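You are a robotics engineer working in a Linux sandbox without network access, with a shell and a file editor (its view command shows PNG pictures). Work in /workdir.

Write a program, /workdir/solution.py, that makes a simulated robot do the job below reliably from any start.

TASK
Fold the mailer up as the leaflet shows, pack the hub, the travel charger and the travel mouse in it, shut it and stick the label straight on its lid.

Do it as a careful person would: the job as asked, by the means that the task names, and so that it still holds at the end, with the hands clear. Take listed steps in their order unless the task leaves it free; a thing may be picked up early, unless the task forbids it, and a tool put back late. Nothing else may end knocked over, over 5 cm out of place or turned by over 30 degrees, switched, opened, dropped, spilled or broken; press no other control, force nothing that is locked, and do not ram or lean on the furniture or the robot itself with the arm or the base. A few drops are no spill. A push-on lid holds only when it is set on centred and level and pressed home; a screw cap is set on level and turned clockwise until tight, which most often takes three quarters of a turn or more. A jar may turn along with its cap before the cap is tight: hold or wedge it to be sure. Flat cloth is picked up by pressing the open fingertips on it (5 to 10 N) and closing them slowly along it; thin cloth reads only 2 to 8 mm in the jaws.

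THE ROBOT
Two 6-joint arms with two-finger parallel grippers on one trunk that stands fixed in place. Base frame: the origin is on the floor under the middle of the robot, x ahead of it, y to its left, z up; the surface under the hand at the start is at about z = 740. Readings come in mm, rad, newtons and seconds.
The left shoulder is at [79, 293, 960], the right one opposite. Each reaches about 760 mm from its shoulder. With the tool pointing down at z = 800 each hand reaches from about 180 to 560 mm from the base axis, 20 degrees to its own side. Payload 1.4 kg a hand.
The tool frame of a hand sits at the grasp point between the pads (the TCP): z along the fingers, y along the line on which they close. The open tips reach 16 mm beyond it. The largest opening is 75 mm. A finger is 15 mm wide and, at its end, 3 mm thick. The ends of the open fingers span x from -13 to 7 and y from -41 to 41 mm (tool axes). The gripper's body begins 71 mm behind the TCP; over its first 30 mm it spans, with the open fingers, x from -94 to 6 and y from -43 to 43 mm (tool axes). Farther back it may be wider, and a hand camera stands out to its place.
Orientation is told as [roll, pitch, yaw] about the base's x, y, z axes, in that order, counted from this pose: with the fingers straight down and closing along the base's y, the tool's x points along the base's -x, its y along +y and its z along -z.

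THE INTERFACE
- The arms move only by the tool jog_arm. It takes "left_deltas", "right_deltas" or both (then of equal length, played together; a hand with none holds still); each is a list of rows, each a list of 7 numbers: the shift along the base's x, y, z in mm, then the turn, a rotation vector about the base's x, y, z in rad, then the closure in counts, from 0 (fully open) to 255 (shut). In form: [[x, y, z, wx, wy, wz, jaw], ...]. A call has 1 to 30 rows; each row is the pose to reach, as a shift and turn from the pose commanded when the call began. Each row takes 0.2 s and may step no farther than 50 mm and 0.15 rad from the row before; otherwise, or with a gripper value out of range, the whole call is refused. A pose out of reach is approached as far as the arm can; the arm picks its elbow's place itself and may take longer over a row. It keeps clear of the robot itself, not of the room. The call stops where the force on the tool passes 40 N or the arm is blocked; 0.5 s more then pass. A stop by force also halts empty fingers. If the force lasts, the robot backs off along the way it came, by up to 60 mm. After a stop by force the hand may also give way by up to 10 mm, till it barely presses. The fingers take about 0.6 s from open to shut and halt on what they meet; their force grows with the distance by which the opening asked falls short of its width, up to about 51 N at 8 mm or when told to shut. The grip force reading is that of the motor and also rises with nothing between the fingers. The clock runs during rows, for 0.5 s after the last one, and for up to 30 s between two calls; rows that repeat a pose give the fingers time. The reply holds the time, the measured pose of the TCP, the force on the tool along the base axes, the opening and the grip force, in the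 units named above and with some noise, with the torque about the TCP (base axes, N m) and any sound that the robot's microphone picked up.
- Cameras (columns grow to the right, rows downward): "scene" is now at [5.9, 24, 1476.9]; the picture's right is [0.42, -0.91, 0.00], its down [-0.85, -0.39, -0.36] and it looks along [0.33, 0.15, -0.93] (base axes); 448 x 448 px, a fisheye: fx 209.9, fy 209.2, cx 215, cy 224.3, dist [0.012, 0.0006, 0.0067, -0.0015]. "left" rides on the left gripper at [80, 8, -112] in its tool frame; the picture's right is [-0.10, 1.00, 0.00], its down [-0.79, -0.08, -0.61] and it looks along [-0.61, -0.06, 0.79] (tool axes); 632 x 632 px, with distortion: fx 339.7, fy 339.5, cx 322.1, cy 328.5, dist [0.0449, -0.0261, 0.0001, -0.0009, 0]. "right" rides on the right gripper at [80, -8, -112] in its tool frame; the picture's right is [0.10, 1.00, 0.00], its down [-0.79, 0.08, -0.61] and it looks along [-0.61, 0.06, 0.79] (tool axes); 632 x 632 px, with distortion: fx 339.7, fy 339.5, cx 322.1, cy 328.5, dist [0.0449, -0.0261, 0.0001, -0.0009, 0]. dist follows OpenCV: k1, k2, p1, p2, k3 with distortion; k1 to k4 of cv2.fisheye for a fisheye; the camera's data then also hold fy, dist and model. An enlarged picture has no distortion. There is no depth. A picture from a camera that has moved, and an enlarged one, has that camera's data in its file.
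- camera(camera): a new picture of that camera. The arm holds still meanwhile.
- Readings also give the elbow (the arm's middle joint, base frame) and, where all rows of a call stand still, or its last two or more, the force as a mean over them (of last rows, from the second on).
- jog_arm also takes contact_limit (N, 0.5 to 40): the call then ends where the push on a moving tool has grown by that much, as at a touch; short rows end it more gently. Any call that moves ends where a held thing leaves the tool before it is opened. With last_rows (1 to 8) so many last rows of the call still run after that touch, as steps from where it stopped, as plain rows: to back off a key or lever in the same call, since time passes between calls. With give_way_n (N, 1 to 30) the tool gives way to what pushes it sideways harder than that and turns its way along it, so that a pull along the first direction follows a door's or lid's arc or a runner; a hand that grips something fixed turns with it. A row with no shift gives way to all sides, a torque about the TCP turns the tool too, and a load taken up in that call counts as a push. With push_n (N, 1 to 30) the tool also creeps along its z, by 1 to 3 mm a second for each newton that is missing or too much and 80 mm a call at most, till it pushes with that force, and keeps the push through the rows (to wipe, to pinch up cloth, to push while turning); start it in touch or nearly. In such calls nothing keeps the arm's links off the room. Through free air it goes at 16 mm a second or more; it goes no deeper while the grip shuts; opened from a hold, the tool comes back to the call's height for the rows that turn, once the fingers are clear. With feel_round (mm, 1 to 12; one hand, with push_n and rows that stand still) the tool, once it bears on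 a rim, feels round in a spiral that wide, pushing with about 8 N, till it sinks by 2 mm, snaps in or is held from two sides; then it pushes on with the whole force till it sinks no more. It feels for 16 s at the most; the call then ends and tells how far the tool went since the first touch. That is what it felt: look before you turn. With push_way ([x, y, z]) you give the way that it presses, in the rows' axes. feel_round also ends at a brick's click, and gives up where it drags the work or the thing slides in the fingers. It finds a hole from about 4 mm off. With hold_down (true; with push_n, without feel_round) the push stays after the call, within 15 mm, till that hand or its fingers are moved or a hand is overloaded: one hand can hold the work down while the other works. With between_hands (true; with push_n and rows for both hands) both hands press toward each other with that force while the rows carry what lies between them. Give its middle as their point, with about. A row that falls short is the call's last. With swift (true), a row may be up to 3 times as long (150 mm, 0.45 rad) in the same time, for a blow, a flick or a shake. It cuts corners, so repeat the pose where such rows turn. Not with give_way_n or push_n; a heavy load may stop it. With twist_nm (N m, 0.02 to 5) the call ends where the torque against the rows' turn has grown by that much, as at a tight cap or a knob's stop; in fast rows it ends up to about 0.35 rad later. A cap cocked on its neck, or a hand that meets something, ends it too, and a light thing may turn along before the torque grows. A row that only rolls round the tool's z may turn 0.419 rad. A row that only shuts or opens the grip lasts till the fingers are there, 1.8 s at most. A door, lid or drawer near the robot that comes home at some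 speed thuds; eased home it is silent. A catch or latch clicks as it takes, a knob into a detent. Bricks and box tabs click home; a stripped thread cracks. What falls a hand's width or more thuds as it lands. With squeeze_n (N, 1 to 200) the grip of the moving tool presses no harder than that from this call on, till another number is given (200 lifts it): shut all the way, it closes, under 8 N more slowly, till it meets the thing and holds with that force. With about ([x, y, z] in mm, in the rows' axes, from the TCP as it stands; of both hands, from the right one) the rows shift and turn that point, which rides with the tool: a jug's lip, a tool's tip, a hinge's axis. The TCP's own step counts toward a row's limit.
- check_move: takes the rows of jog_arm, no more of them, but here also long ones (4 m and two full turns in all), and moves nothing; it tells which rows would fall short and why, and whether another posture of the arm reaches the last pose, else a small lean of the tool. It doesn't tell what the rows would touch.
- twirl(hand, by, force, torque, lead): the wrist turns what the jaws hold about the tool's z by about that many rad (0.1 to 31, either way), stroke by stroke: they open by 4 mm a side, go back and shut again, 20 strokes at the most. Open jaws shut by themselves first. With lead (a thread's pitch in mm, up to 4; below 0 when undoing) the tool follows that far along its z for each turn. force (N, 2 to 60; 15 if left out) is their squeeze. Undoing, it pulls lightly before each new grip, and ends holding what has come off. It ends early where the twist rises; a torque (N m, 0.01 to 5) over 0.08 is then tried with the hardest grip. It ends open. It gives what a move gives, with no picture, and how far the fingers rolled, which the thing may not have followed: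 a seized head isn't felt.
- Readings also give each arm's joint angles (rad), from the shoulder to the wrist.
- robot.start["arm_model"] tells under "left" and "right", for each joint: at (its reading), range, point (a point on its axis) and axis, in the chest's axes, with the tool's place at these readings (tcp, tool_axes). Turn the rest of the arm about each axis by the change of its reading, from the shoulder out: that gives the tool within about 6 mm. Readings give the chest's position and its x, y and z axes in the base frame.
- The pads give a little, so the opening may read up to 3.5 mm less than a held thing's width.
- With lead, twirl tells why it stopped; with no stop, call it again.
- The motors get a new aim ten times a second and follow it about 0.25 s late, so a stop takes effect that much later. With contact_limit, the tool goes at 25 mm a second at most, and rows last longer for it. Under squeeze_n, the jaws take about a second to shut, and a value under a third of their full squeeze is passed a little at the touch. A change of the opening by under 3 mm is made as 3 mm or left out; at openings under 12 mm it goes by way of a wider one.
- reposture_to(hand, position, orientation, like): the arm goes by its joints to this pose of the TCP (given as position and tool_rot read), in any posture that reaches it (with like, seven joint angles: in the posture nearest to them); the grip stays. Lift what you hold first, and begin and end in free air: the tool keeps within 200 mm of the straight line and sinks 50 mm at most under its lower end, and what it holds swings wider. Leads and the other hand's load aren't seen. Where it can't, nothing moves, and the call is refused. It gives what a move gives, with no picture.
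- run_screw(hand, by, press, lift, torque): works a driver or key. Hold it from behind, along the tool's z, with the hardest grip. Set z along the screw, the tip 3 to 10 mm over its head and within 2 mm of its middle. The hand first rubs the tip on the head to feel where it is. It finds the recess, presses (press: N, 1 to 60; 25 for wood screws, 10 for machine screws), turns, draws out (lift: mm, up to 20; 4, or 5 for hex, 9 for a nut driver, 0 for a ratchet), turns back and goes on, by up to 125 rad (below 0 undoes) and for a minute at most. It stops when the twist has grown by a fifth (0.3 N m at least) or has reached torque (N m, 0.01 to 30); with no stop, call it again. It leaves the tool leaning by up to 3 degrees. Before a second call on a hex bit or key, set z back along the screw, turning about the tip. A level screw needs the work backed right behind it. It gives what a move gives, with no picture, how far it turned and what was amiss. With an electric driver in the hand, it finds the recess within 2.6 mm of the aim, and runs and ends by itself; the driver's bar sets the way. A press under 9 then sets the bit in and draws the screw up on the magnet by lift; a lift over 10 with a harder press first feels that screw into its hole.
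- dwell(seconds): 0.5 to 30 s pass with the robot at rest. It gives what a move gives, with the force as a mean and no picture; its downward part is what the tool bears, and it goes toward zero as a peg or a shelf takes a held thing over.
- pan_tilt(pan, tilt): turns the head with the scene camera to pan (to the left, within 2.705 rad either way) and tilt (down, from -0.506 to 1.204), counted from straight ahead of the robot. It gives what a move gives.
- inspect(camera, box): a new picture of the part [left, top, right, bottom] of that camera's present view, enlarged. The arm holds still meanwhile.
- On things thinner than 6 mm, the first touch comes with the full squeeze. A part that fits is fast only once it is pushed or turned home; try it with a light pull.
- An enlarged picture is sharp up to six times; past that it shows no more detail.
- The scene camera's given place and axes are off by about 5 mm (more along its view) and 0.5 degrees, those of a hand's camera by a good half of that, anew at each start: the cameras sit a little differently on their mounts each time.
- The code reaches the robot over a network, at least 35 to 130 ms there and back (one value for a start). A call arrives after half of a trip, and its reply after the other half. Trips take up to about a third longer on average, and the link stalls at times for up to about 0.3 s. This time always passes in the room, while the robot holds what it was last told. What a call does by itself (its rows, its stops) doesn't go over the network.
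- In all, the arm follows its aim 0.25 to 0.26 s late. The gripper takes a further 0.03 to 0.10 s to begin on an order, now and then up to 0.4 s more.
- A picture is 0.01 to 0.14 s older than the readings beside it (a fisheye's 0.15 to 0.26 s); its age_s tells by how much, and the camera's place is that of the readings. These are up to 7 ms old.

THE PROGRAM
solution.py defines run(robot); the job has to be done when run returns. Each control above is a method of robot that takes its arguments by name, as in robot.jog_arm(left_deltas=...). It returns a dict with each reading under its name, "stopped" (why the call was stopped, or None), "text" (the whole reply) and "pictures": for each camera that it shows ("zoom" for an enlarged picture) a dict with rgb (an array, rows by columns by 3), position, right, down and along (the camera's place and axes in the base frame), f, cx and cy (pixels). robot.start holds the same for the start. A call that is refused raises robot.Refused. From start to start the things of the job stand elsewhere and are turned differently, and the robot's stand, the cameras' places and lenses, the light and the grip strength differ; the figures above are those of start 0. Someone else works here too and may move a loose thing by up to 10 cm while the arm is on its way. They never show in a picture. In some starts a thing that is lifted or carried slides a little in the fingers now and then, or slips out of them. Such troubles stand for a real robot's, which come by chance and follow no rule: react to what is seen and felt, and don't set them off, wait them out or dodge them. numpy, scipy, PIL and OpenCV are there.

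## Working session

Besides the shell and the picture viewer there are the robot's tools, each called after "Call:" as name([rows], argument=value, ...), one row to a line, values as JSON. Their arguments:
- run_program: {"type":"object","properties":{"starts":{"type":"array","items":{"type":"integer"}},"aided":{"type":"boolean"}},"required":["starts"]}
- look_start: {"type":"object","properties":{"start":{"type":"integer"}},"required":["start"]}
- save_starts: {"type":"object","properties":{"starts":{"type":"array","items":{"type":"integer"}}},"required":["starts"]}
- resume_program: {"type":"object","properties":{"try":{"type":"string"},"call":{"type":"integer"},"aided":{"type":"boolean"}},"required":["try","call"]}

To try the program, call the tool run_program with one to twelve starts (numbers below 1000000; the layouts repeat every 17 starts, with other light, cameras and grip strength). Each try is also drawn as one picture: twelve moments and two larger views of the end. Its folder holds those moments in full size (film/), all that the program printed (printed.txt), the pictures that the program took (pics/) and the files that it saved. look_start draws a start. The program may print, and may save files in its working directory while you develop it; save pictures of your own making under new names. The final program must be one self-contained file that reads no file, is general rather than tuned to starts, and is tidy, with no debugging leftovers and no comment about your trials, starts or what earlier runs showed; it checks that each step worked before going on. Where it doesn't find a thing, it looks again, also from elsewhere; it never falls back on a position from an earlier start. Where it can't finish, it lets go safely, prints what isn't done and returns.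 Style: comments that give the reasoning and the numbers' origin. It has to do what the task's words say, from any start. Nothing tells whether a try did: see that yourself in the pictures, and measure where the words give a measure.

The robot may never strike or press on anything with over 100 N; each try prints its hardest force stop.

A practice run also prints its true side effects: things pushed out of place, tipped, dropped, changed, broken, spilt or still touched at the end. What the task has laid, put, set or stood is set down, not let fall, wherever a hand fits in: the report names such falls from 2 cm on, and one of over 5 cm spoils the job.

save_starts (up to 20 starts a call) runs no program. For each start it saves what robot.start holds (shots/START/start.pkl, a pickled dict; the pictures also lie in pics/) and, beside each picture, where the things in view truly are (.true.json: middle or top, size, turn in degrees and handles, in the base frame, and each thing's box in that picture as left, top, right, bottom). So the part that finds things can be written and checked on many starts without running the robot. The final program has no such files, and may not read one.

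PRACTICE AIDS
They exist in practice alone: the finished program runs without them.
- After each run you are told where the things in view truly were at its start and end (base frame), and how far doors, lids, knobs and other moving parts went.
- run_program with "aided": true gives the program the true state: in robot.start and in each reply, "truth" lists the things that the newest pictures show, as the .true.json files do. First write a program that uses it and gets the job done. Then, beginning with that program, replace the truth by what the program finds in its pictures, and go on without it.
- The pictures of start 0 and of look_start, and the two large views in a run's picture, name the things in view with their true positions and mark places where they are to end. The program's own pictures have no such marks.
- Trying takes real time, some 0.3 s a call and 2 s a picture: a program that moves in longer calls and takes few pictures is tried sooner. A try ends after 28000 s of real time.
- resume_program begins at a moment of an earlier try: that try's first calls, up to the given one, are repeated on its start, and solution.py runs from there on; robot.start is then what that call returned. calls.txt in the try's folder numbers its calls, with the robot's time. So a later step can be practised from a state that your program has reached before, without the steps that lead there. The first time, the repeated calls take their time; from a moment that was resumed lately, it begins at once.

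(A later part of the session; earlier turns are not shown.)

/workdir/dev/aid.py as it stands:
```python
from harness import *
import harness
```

```bash
cd /workdir && cat src/i_job.py && cat dev/harness.py && cat solution.py && cat dev/l.sh dev/logs.sh && ls runs | tail -12
```

```text
# ---------------------------------------------------------------- the job

WALLS_SHAPE = np.array(rectangle(-65, 75, -223, 223), float)    # what the mailer covers with two walls up
BOX_SHAPE = np.array(rectangle(-60, 85, -140, 140), float)


class Job(Labeller):
    def plan(self):
        """Choose a place for each step, and the hands that work in it. Returns the cells that this needs free."""
        def walls(side, first):
            return lambda job: (job.raise_walls(side), job.grip_back(job.arms[-first], job.place))
        brink = np.array([(self.edge + FLOOR_X - OVERHANG, y, 0) for y in range(-150, 131, 10)])
        ways = {side: self.station(lambda job: job.prise(side), OUTLINE, self.place, brink) for side in (RIGHT, LEFT)}
        self.prise_side = min(ways, key=lambda side: ways[side][0] - 40 * self.lever(self.arms[-side])[0])
        choices = [ways[self.prise_side]]
        ways = {(side, first): self.station(walls(side, first), OUTLINE, choices[0][1]) for side in (RIGHT, LEFT) for first in SIDES}
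        self.wall_side, self.first = min(ways, key=lambda way: ways[way][0])
        choices.append(ways[self.wall_side, self.first])
        # Each step ends with the grip by which the mailer is taken to the next one's place.
        for shape, step in [
                (WALLS_SHAPE, lambda job: (job.first_side(self.first, job.place), job.grip_front(job.arms[self.first], job.place))),
                (BOX_SHAPE, lambda job: (job.second_side(-self.first, job.place), job.grip_front(job.arms[RIGHT], job.place))),
                (BOX_SHAPE, lambda job: (job.fold_flaps(job.place), job.tuck_in()))]:
            choices.append(self.station(step, shape, choices[-1][1]))
        costs, self.stations, points = zip(*choices)
        trace(self, "note", self.wall_side, self.first, *zip(np.round(costs), self.stations))
        self.expect(max(costs) < np.inf, "there is no room to fold the mailer")
        points, needed = np.concatenate(points), np.zeros_like(patch(OUTLINE))
        needed[cells(points[points[:, 2] < TABLE_Z + GOODS_HEIGHT + 15])] = 1
        way = [self.place, *self.route(self.place, self.stations[0]), *self.stations[1:]]
        for i, (start, goal) in enumerate(zip(way, way[1:])):
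            for place in np.linspace(start, start + shift(start, goal), 8):
                needed |= patch(placed(place, OUTLINE if i < len(way) - 4 else WALLS_SHAPE))
        return cv2.dilate(needed, disc(16))

    def make_room(self):
        needed = self.plan()
        for name in GOODS[::-1]:
            self.set_aside(name, needed)
        self.park(*self.arms.values())
        self.find_blank()

    def open_blank(self):
        """Give the back crease a first bend, so that pressing on one half of the blank lifts the other."""
        self.slide(self.stations[0], [6, 12, 3])
        self.prise(self.prise_side)
        self.park(*self.arms.values())
        self.locate()

    def look_round(self):
        self.gauge()
        trace(self, "gauged")
        self.measure_edge()
        self.chart()

    def stand_walls(self):
        if "front" not in self.folds:
            self.slide(self.stations[1], [8, 10, 3])
        self.raise_walls(self.wall_side)

    def bring_to_rest(self):
        if np.any(abs(shift(self.place, self.stations[4])) > [12, 20, 5]):
            self.grip_front(self.arms[RIGHT], self.stations[4])
            self.let_go(self.arms[RIGHT])

    def steps(self):
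        return [
            ("finding the things", self.look_round),
            ("making room", self.make_room),
            ("opening the blank", self.open_blank),
            ("the front and back walls", self.stand_walls),
            ("the first side wall", lambda: self.first_side(self.first, self.stations[2])),
            ("the second side wall", lambda: self.second_side(-self.first, self.stations[3])),
            ("moving the box", self.bring_to_rest),
            *((f"packing the {name}", lambda name=name: self.pack(name)) for name in GOODS),
            ("the lid's flaps", lambda: self.fold_flaps(self.stations[4])),
            ("shutting the lid", lambda: self.shut(self.stations[4])),
            ("the label", self.stick_label)]


def run(robot):
    job = Job(robot)
    steps = job.steps()
    for done, (_, step) in enumerate(steps):
        try:
            job.insist(step)
        except (Stuck, robot.Refused) as trouble:
            with suppress(Stuck, robot.Refused):
                job.withdraw()
            print(f"Stopped, as {trouble}. Not done: {', '.join(name for name, _ in steps[done:])}.")
            return
    print("The mailer is folded, packed, shut and labelled.")
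"""dev only: loads src/*.py, adds checkpoints + logging"""
import glob,os,pickle,time,sys
for f in sorted(glob.glob('/workdir/src/*.py')): exec(compile(open(f).read(),f,'exec'))
np.set_printoptions(precision=1,suppress=True,linewidth=200)
SH={'front wall':'F','back wall':'B','lid':'lid','tuck flap':'tuck','left front ear':'LFe','right front ear':'RFe','left back ear':'LBe','right back ear':'RBe','left outer wall':'Lo','left wall top':'Lt','left inner wall':'Li','right outer wall':'Ro','right wall top':'Rt','right inner wall':'Ri','left lid wing':'Lw','right lid wing':'Rw'}
def log(*a):
    with open('log.txt','a') as f: print(*a,file=f)
class Counted:
    def __init__(s,r,n): s._r=r;s.n=n;s.Refused=r.Refused;s.start=r.start;s.truth=r.start.get('truth');s.t=r.start.get('t');s.calls=[]
    def __getattr__(s,k):
        def f(**kw):
            r=getattr(s._r,k)(**kw);s.n+=1;s.truth=r.get('truth',s.truth);s.t=r.get('t',s.t)
            for l in r['text'].split('\n'):
                if k=='check_move': continue
                if 'of reach' in l or 'so far' not in l and ('sound' in l or 'heard' in l or 'stop' in l or 'short' in l): log('   #',s.n,l)
            return r
        return f
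def truth(job):
    o=[]
    for t in job.robot.truth or []:
        n=t['name']
        if n=='mailer': o.insert(0,'box %d,%d,%d'%tuple(t['centre'])+f" h{wrap(t['yaw']+90):.0f}"+(f" TILT {t['tilt']}" if t['tilt'] else ''))
        elif 'now' in t and n[7:] in SH and abs(t['now'])>.9: o.append(f"{SH[n[7:]]}={t['now']:.0f}")
    if not any(x.startswith('B=') for x in o):
        for t in job.robot.truth or []:
            if t['name'].endswith('back ear') and job.place is not None:
                a=np.array(t['axis'])*(1 if 'left' in t['name'] else -1)@job.box[:3,:3];o.append(f'B~{np.degrees(np.arctan2(a[2],a[0])):.0f}');break
    if not any(x.startswith('F=') for x in o):
        for t in job.robot.truth or []:
            if t['name'].endswith('front ear') and job.place is not None:
                a=np.array(t['axis'])*(1 if 'left' in t['name'] else -1)@job.box[:3,:3];o.append(f'F~{np.degrees(np.arctan2(-a[2],a[0])):.0f}');break
    return ' '.join(o[:1]+sorted(o[1:]))
def state(job,tag,*arms):
    o=f'[{job.robot.n}] {tag}: '+truth(job)
    for a in arms:
        B=invert(job.box)
        o+=f' | {a.name[0]} off {(B@a.tip)[:3,3]-(B@a.aim)[:3,3]} F {a.force.round().astype(int)} g{a.gap}'
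    log(o)
def snap(job,tag,w=230,c=(20,0,20),hands=()):
    p=job.look(carry(job.box,np.array(c)+[[0,w,0],[0,-w,0]]));keep(job,p,tag);tr=list(job.robot.truth or [])
    for s in hands:
        keep(job,job.look_from(job.arms[s]),tag+'_'+job.arms[s].name[0]);tr+=[t for t in job.robot.truth or [] if t['name'] not in [x['name'] for x in tr]]
    job.robot.truth=tr
    state(job,tag);return p
def keep(job,p,tag):
    os.makedirs('snaps',exist_ok=True);n=f'snaps/{job.robot.n:04d}_{tag}'
    cv2.imwrite(n+'.png',p.rgb[...,::-1])
    pickle.dump(dict(data={k:v for k,v in p.data.items() if k!='rgb'},frame=p.frame,truth=job.robot.truth,place=job.place,folds=dict(getattr(job,'folds',{})),arms={s:dict(joints=a.joints,slack=a.slack,errors=a.errors,gap=a.gap,goal=a.goal) for s,a in job.arms.items()}),open(n+'.pkl','wb'))
def ck(job,tag):
    job.rest();r=job.robot;job.robot=None
    os.makedirs('/workdir/ck',exist_ok=True)
    key='%s_%s_%s'%(job.reply['t'],job.reply['left_position'],job.reply['right_position'])
    pickle.dump((job,r.n),open(f'/workdir/ck/{os.path.basename(os.getcwd())}_{r.n}_t{job.reply["t"]}.pkl','wb'));job.robot=r
    log('CHECKPOINT',tag,os.path.basename(os.getcwd()),r.n)
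JOB=[]
def begin(robot,cls):
    r=begin_(robot,cls);JOB[:]=[r[0]];return r
def begin_(robot,cls):
    if robot.start.get('t',1)==0: return cls(Counted(robot,0)),True
    st=os.path.basename(os.getcwd()).split('_')[1]
    c=sorted(glob.glob(f'/workdir/ck/*_{st}_*.pkl'),key=lambda f:(abs(float(f.split('_t')[-1][:-4])-robot.start['t']),-os.path.getmtime(f)))
    job,n=pickle.load(open(c[0],'rb'));job.__class__=cls;job.robot=Counted(robot,n);log('RESUMED',c[0],robot.start['t']);job.note(robot.start)
    return job,False

def tipzoom(job,a,tag,pt=(0,0,0),w=50):
    p=Picture(job.robot.start['pictures'][a.name]) if a.name in job.robot.start.get('pictures',{}) else Picture(pickle.load(open('/workdir/shots/0/start.pkl','rb'))['pictures'][a.name])
    u,v=p.pixels(pt,a.camera_seat())
    keep(job,Picture(job.robot.inspect(camera=a.name,box=[int(u-w),int(v-w),int(u+w),int(v+w)])['pictures']['zoom'],a.tip@a.camera_seat()),tag)

def ang(job,name):
    for t in job.robot.truth or []:
        if t['name']=='mailer '+name: return t['now']
    return float('nan')
def tplace(job):
    for t in job.robot.truth or []:
        if t['name']=='mailer': return np.array([*t['centre'][:2],wrap(t['yaw']+90)])+getattr(job,'off',np.array([4,-5.4,-.4]))

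def safe(f):
    def run(robot):
        try: f(robot)
        except Exception as e:
            import traceback
            log('EXC',repr(e),[(os.path.basename(x.filename)[:3],x.lineno) for x in traceback.extract_tb(e.__traceback__)][1:])
            if JOB: snap(JOB[0],'exc',hands=SIDES);state(JOB[0],'exc',*JOB[0].arms.values());log([(invert(JOB[0].box)@a.tip)[:3,3] for a in JOB[0].arms.values()])
    return run

def zoomat(job,a,tag,pt,w=50):
    """zoom of a hand camera at a point of the mailer's frame"""
    p=Picture(pickle.load(open('/workdir/shots/1/start.pkl','rb'))['pictures'][a.name],a.tip@a.camera_seat())
    u,v=np.clip(p.pixels(carry(job.box,pt)),w,632-w)
    keep(job,Picture(job.robot.inspect(camera=a.name,box=[int(u-w),int(v-w),int(u+w),int(v+w)])['pictures']['zoom'],p.frame),tag)
def fine(job,side='left'):
    a=[ang(job,side+n) for n in(' outer wall',' wall top',' inner wall')];c=np.cumsum(a)
    log('   fine',a,'tab y %.1f z %.1f'%(FLOOR_Y+[57,7,58]@cos(c),1.4+[57,7,58]@sin(c)))
def thing(job,name):
    for t in job.robot.truth or []:
        if t['name']==name: return np.array([*t['centre'][:2],t['yaw']])+getattr(job,'off',np.array([4,-5.4,-.4]))
def tlog(job,*names):
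    log('   ',*[f"{t['name']} {t['centre']} yaw {t['yaw']} tilt {t['tilt']} z{t['foot_top_z']};" for t in job.robot.truth or [] if t['name'] in names])

SNAP=set();TRIES=[2]
def fmt(a):
    if isinstance(a,(float,np.floating)): return f'{a:.2f}'
    if isinstance(a,(tuple,list)): return '('+','.join(map(fmt,a))+')'
    return str(a)
def pn(n): return n if isinstance(n,str) else ('L' if n[1]>0 else 'R')+n[0]
def mine(job,t):
    """a true place in the program's frame"""
    M=getattr(job,'M',np.eye(4));p=carry(M,t['centre'])
    return np.r_[p[:2],t['yaw']+bearing(M[:3,0])+(t['name']!='hub')*90]
def align(job):
    m=[t for t in job.robot.truth or [] if t['name']=='mailer']
    if m: job.M=job.box@invert(on_table(*m[0]['centre'][:2],m[0]['yaw']+90))
def err(job,name,place):
    for t in job.robot.truth or []:
        if t['name']==name and place is not None:
            e=place-mine(job,t);e[2]=wrap(e[2],180);return f'err{e}'
    return 'err?'
def trace(job,tag,*args):
    if "play" in job.__dict__: return
    arms=[a for a in args if isinstance(a,Arm)];pics=[a for a in args if isinstance(a,Picture)];rest=[a for a in args if not isinstance(a,(Arm,Picture))]
    for p in pics: keep(job,p,tag.replace(' ','_'))
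    n=job.robot.n
    if tag=='gauged': return align(job)
    if tag=='seek': return log(f'[{n}] seek',args[0],fmt(args[1]),err(job,args[0],args[1][1]))
    if tag=='sight': return log(f'[{n}] sight',*map(fmt,rest),err(job,rest[0],None if rest[2] is None else job.things[rest[0]]+rest[2]))
    if tag=='survey': return log(f'[{n}] survey',job.place,err(job,'mailer',job.place),fmt(rest[1]),*[f'{pn(k)}:{job.folds[k]:.0f}' for k in rest[0]],'|',truth(job))
    if tag=='label':
        T={t['name']:t for t in job.robot.truth or []};e=''
        if 'label' in T and 'mailer' in T: m,l=T['mailer'],T['label'];e=f"true {about(UP,-m['yaw']-90)@(np.array(l['centre'])-m['centre'])} {wrap(l['yaw']-m['yaw'])}"
        return log(f'[{n}] label',*map(fmt,rest),e)
    if tag in('lag','dragged','note'): return log(f'[{n}]',tag,*map(fmt,rest))
    if tag in SNAP or tag=='trouble' or '*' in SNAP:
        tr=[]
        for nm,p in [('',job.look(carry(job.box,np.array([20,0,20])+[[0,260,0],[0,-260,0]])))]:
            keep(job,p,tag.replace(' ','_'));tr=list(job.robot.truth or [])
        for a in arms:
            keep(job,job.look_from(a),tag.replace(' ','_')+'_'+a.name[0]);tr+=[t for t in job.robot.truth or [] if t['name'] not in [x['name'] for x in tr]]
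        job.robot.truth=tr
    state(job,' '.join([tag]+list(map(fmt,rest))),*arms)
def go(robot,upto=99,snap=(),cls=None):
    SNAP.clear();SNAP.update(snap)
    j,fresh=begin(robot,cls or Job)
    for i,(n,f) in enumerate(j.steps()):
        if getattr(j,'stage',0)<=i<=upto:
            log(f'--- {i} {n} [{j.robot.n}] t={j.robot.t}');(j.insist(f,TRIES[0]) if i>0 else f());j.stage=i+1;ck(j,n)
    return j
import sys;sys.path.insert(0,'/workdir/dev')
from aid import *
TRIES[0]=3
@safe
def run(robot): go(robot,snap={'tipped'})
#!/bin/bash
# l.sh RUNDIR from to  (call numbers)
awk -v a=$2 -v b=$3 '{ if (match($0,/^ *(\[|# )[0-9]+/)) {s=substr($0,RSTART,RLENGTH);gsub(/[^0-9]/,"",s);n=s+0} if (n>=a&&n<=b) print }' /workdir/runs/$1/log.txt | grep -vE "CHECK${X:+|$X}" | sed -E "s/ (${H:-[LR][FB]e|[LR][iotw]})=[-0-9]+//g; s/\(the readings.*one//" | tr -s ' ' | cut -c1-${W:-190}
#!/bin/bash
# logs.sh RUN [grep pattern]
cd /workdir; for r in $(ls -dv runs/$1*); do echo "== $r"; cat $r/log.txt | grep -v CHECKPOINT | grep -E "${2:-.}" | if [ -n "$Q" ]; then sed -E 's/ ([LR][FB]e|[LR][iot])=[-0-9]+//g'; else cat; fi | tr -s ' ' | cut -c1-${W:-230} | tail -${T:-1000}; done; date
088_start12
089_start12
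090_start55
090_start56
090_start59
090_start60
090_start61
090_start63
090_start64
090_start65
090_start66
090_start67
```

```bash
cd /workdir && cat src/c_arm.py
```

```text
# ---------------------------------------------------------------- the arms

JOINTS = [0, 1, 3, 4, 5, 6]         # the third of the seven readings is no joint
STRAIGHT_DOWN = np.diag([-1.0, 1.0, -1.0])
TIP = pose([0, 0, 16])              # poses of a hand are those of the point between its fingers' ends
FULL_OPENING = 75.0
# Joint angles with the hand high up and outside the head camera's view of the table.
PARKED = np.array([-0.55, -0.05, 1.75, 1.40, 1.57, -0.5])
# N m for each rad that a joint lags behind its command, from pressing on the table.
STIFFNESS = np.array([300.0, 280.0, 250.0, 22.0, 15.0, 10.0])

# An arm's errors: the pose of its foot (6 numbers), the zero of each joint (6), the seat of its
# camera (6) and the sag of each joint (6, rad per N m). USUAL and SPREAD are what is expected.
FOOT, ZERO, SEAT, SAG = (slice(i, i + 6) for i in range(0, 24, 6))
USUAL = np.r_[np.zeros(18), 0, 0.001, 0.0003, 0.007, 0.007, 0]
SPREAD = np.r_[15, 15, 10, 0.02, 0.02, 1e-6, 0.02, 0.02, 0.02, 0.06, 0.06, 0.06,
               3, 3, 4, 0.006, 0.006, 0.006, 1e-6, 0.0005, 0.0007, 0.002, 0.002, 1e-6]
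PLAY = np.array([1.5, 0.5, 0.25, 0.3, 0.55, 0.4]) / 1000    # half the backlash of each gear
LINK_KG = np.array([1.47, 0.98, 0.47, 0.4, 0.6])            # rough; the sag is fitted against them


def hand(yaw=0.0, lean=0.0, toward=0.0):
    """Axes of a hand whose camera looks along yaw, leant so that its fingers point toward a bearing."""
    return about([sin(toward), -cos(toward), 0], lean) @ about(UP, yaw) @ STRAIGHT_DOWN


class Arm:
    def __init__(self, start, side):
        self.side, self.name = side, "left" if side == LEFT else "right"
        model = start["arm_model"][self.name]
        chest = pose(start["chest position"], np.transpose(start["chest axes"]))
        self.zero = np.array(model["at"])[JOINTS]
        self.low, self.high = np.array(model["range"])[JOINTS].T + [[0.02], [-0.02]]
        self.points = carry(chest, np.array(model["point"])[JOINTS])
        self.axes = unit(np.array(model["axis"])[JOINTS] @ chest[:3, :3].T)
        self.tool = chest @ pose(model["tcp"], Rotation.from_matrix(np.transpose(model["tool_axes"])).as_matrix())
        self.errors = USUAL.copy()
        self.sightings = []
        self.finger_ends = []
        self.opening = FULL_OPENING
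        self.read(start)
        self.mount = invert(self.reading) @ Picture(start["pictures"][self.name]).told
        self.goal = self.joints.copy()      # where the joints are meant to be ...
        self.push = np.zeros(3)             # ... the force meant for the fingertips there ...
        self.command = self.reading         # ... and the pose of the TCP that was asked for that
        self.trim = np.zeros(3)             # added to each command, for what the tool rests off it
        self.slack = np.zeros(6)            # how far each link trails its motor within the backlash

    def read(self, reply):
        turned = Rotation.from_euler("xyz", reply[self.name + "_tool_rot"]).as_matrix()
        self.reading = pose(reply[self.name + "_position"], turned @ STRAIGHT_DOWN)
        self.gap = reply[self.name + "_opening"]
        self.force = np.array(reply.get(self.name + "_mean force", reply[self.name + "_ft_force"]))
        # The pose is read more finely than the joints are, so the joints are worked out from it.
        coarse = np.array(reply[self.name + "_joint angles"])[JOINTS]
        self.joints = self.solve(self.reading, coarse, lambda q: self.chain(q)[0], limited=False)[0]

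    def chain(self, joints):
        """The TCP's pose as it would be read, and a point on and the direction of each joint's axis."""
        axes, place = np.eye(3), np.zeros(3)
        points, ways = np.empty((6, 3)), np.empty((6, 3))
        for i in range(6):
            points[i], ways[i] = axes @ self.points[i] + place, axes @ self.axes[i]
            axes = axes @ turn(self.axes[i] * (joints[i] - self.zero[i]))
            place = points[i] - axes @ self.points[i]
        return pose(place, axes) @ self.tool, points, ways

    def weight(self, joints):
        """The torque of the arm's own weight on each joint."""
        tool, points, ways = self.chain(joints)
        middles = np.r_[(points[1:4] + points[2:5]) / 2, points[5:], [carry(tool, [-44, 0, -90])]]
        mass = np.cumsum(LINK_KG[::-1])[::-1, None]
        lever = np.cumsum((middles * LINK_KG[:, None])[::-1], 0)[::-1] - mass * points[1:]
        return np.r_[0, 0.00981 * (lever[:, 0] * ways[1:, 1] - lever[:, 1] * ways[1:, 0])]

    def tip_at(self, joints, errors=None):
        """Where the fingertips truly are when the joints read so."""
        errors = self.errors if errors is None else errors
        foot = pose(self.points[0]) @ nudge(errors[FOOT]) @ pose(-self.points[0])
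        return foot @ self.chain(joints + errors[ZERO] + errors[SAG] * self.weight(joints))[0] @ TIP

    def camera_seat(self, errors=None):
        return invert(TIP) @ self.mount @ nudge((self.errors if errors is None else errors)[SEAT])

    @property
    def tip(self):
        return self.tip_at(self.joints - self.slack)

    @property
    def aim(self):
        return self.tip_at(self.goal)

    def solve(self, target, joints, forward=None, limited=True):
        """Joint angles near the given ones for a pose, and by how much (mm) they miss it."""
        forward = forward or self.tip_at
        for _ in range(40):
            now = forward(joints)
            # A turn is weighed by the 200 mm from the wrist to the fingers.
            miss = np.r_[target[:3, 3] - now[:3, 3], 200 * turn_vector(target[:3, :3] @ now[:3, :3].T)]
            if miss @ miss < 0.002:
                break
            tool, points, ways = self.chain(joints)
            slopes = np.c_[np.cross(ways, tool[:3, 3] - points), 200 * ways]
            step = np.linalg.solve(slopes @ slopes.T + 25 * np.eye(6), slopes @ miss)
            joints = joints + step * min(1, 0.4 / (abs(step).max() + 1e-9))
            if limited:
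                joints = np.clip(joints, self.low, self.high)
        return joints, np.linalg.norm(miss)

    def posture(self, target):
        """Joint angles for a pose with the elbow up and the wrist unflipped, or None if out of reach."""
        way = target[:2, 3] - self.points[0, :2]
        seed = np.array([-self.side * np.arctan2(way[1], way[0]), 0.6, 1.6, 0.8, 1.57, 0.0])
        joints, miss = self.solve(target, seed)
        return joints if miss < 1 else None

    def leeway(self, joints):
        return np.minimum(joints - self.low, self.high - joints).min()

    def asked(self, joints, push):
        """The pose to command so that the soft joints press with that force where they are stopped."""
        tool, points, ways = self.chain(joints)
        torques = np.cross(ways, (tool @ TIP)[:3, 3] - points) @ push / 1000
        return pose(self.trim) @ self.chain(np.clip(joints + torques / STIFFNESS, self.low, self.high))[0]

    def row(self, to, opening):
        """The row of jog_arm for a pose of the TCP and an opening."""
        swing = turn_vector(to[:3, :3] @ self.command[:3, :3].T)
        return np.r_[(to - self.command)[:3, 3], swing, np.clip(255 * (1 - opening / FULL_OPENING), 0, 255)].tolist()

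    # A plan is a list of steps (joints, push, opening), one for each 0.2 s.

    def along(self, poses, speed=100.0, push=(0, 0, 0), opening=None):
        """Plan straight lines through the poses at a speed (mm/s); push and opening may be one for each."""
        pushes = np.broadcast_to(np.asarray(push, float), (len(poses), 3))
        openings = np.broadcast_to(self.opening if opening is None else opening, len(poses))
        plan, joints, last = [], self.goal, (self.aim, self.push, self.opening)
        for now in zip(poses, pushes, openings):
            far, wide = apart(last[0], now[0])
            # A push grows by 3 N a step at most, so that it doesn't come as a blow.
            count = int(np.ceil(max(max(far, 200 * wide) / (0.2 * speed), np.linalg.norm(now[1] - last[1]) / 3, 1)))
            for share in np.arange(1, count + 1) / count:
                joints, miss = self.solve(blend(last[0], now[0], share), joints)
                if miss > 6:
                    raise Stuck(f"the {self.name} hand can't reach {np.round(now[0][:3, 3])}")
                plan.append((joints, last[1] + share * (now[1] - last[1]), last[2] + share * (now[2] - last[2])))
            last = now
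        return plan

    def swing(self, joints, opening=None):
        """Plan a move through free air by the joints."""
        count = int(np.ceil(abs(joints - self.goal).max() / 0.12)) + 1
        opening = self.opening if opening is None else opening
        return [(self.goal + (joints - self.goal) * i / count, np.zeros(3), opening) for i in range(1, count + 1)]


def shorten(steps):
    """Divide steps {arm: (pose, opening)} so that none is longer than a row may be: 50 mm and 0.15 rad."""
    out, last = [], {arm: arm.command for arm in steps[0]}
    for step in steps:
        parts = int(max(max(np.divide(apart(last[arm], step[arm][0]), (48, 0.145))) for arm in step)) + 1
        out += [{arm: (blend(last[arm], to, (k + 1) / parts), opening) for arm, (to, opening) in step.items()}
                for k in range(parts)]
        last = {arm: step[arm][0] for arm in step}
    return out


def harmless(stopped, heard):
    """Whether a move may go on, given why its last call was stopped and the text of all its calls."""
    if not stopped:
        return all(float(miss) < 25 for miss in re.findall(r"short by ([\d.]+) mm", heard)) and heard.count("short by") < 20
    if "left the tool" in stopped:      # card that gives way between the jaws is taken for a dropped thing
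        return heard.count("left the tool") < 9
    # Card that lands on its edge makes the force peak for a moment. What is truly in the way stops the hand again.
    return "passed its limit" in stopped and heard.count("passed its limit") < 2


class Rig:
    """The robot, with the errors of its arms and cameras taken out."""

    def __init__(self, robot):
        self.robot = robot
        self.arms = {side: Arm(robot.start, side) for side in SIDES}
        self.reply = robot.start
        self.head = None                # the head camera's whole picture; the head then stays put

    def note(self, reply):
        self.reply = reply
        for arm in self.arms.values():
            arm.read(reply)
        return reply

    def anchor(self, arm):
        """Command the pose that the arm is in: rows count from the command, so it has to be known."""
        turned = Rotation.from_matrix(arm.reading[:3, :3] @ STRAIGHT_DOWN).as_euler("xyz")
        arm.command = arm.reading
        try:
            self.note(self.robot.reposture_to(hand=arm.name, position=arm.command[:3, 3].tolist(),
                                              orientation=turned.tolist(),
                                              like=self.reply[arm.name + "_joint angles"]))
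        except self.robot.Refused:
            pass                        # the reading is within a millimetre or two of the command

    def play(self, plans, **options):
        """Run the plans {arm: plan} together. Returns what was heard meanwhile."""
        plans = {arm: plans.get(arm, [(arm.goal, arm.push, arm.opening)]) for arm in self.arms.values()}
        steps = [{} for _ in range(max(len(plan) for plan in plans.values()))]
        for arm, plan in plans.items():
            for i, step in enumerate(steps):
                joints, arm.push, arm.opening = plan[min(i, len(plan) - 1)]
                arm.slack, arm.goal = np.clip(arm.slack + joints - arm.goal, -PLAY, PLAY), joints
                step[arm] = arm.asked(joints, arm.push), arm.opening
        heard = ""
        while steps:
            steps = shorten(steps)
            reply = self.note(self.robot.jog_arm(
                **{arm.name + "_deltas": [arm.row(*step[arm]) for step in steps[:30]] for arm in plans}, **options))
            heard, stopped = heard + reply["text"], reply["stopped"]
            # A call ends with the row in which it is stopped or falls short.
            row = re.search(r"(?:stopped in|as the arm can:) row (\d+)", reply["text"])
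            done = int(row[1]) if row else len(steps[:30])
            for arm in plans:
                arm.command = steps[done - 1][arm][0]
                if stopped or arm.name + " hand out of reach" in reply["text"]:
                    self.anchor(arm)
            if not harmless(stopped, heard):
                for arm in plans:
                    arm.goal, arm.push = arm.joints.copy(), np.zeros(3)
                raise Stuck(f"a move ended early ({(stopped or 'out of reach').split(' (the')[0]})")
            steps = steps[done - bool(stopped):]
        return heard

    def move(self, arm, poses, speed=100.0, push=(0, 0, 0), opening=None, **options):
        return self.play({arm: arm.along(poses, speed, push, opening)}, **options)

    def settle(self, *arms):
        """In free air, take out what the hands have come to rest off their aims."""
        for _ in range(2):
            off = {arm: arm.aim[:3, 3] - arm.tip[:3, 3] for arm in arms}
            arms = [arm for arm in arms if np.linalg.norm(off[arm]) > 1.2]
            for arm in arms:
                arm.trim = np.clip(arm.trim + 0.8 * off[arm], -12, 12)
            if arms:
                self.play({arm: arm.along([arm.aim]) * 2 for arm in arms})

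    def rest(self, seconds=0.5):
        self.note(self.robot.dwell(seconds=seconds))

    def aim_head(self, pan=0.0, tilt=1.1):
        self.note(self.robot.pan_tilt(pan=pan, tilt=tilt))
        self.rest()
        self.head = Picture(self.robot.camera(camera="scene")["pictures"]["scene"])

    def look(self, points):
        """An enlarged picture from the head that takes in the points."""
        at = self.head.pixels(points)
        size = self.head.rgb.shape[0]
        half = min(max(np.ptp(at, axis=0).max() / 2 + 2, 20), size / 2)
        middle = np.clip((at.min(0) + at.max(0)) / 2, half, size - half)
        box = [int(v) for v in np.r_[middle - half, middle + half].round()]
        return Picture(self.robot.inspect(camera="scene", box=box)["pictures"]["zoom"], self.head.frame)

    def look_from(self, arm):
        data = self.robot.camera(camera=arm.name)["pictures"][arm.name]
        return Picture(data, arm.tip @ arm.camera_seat())
```

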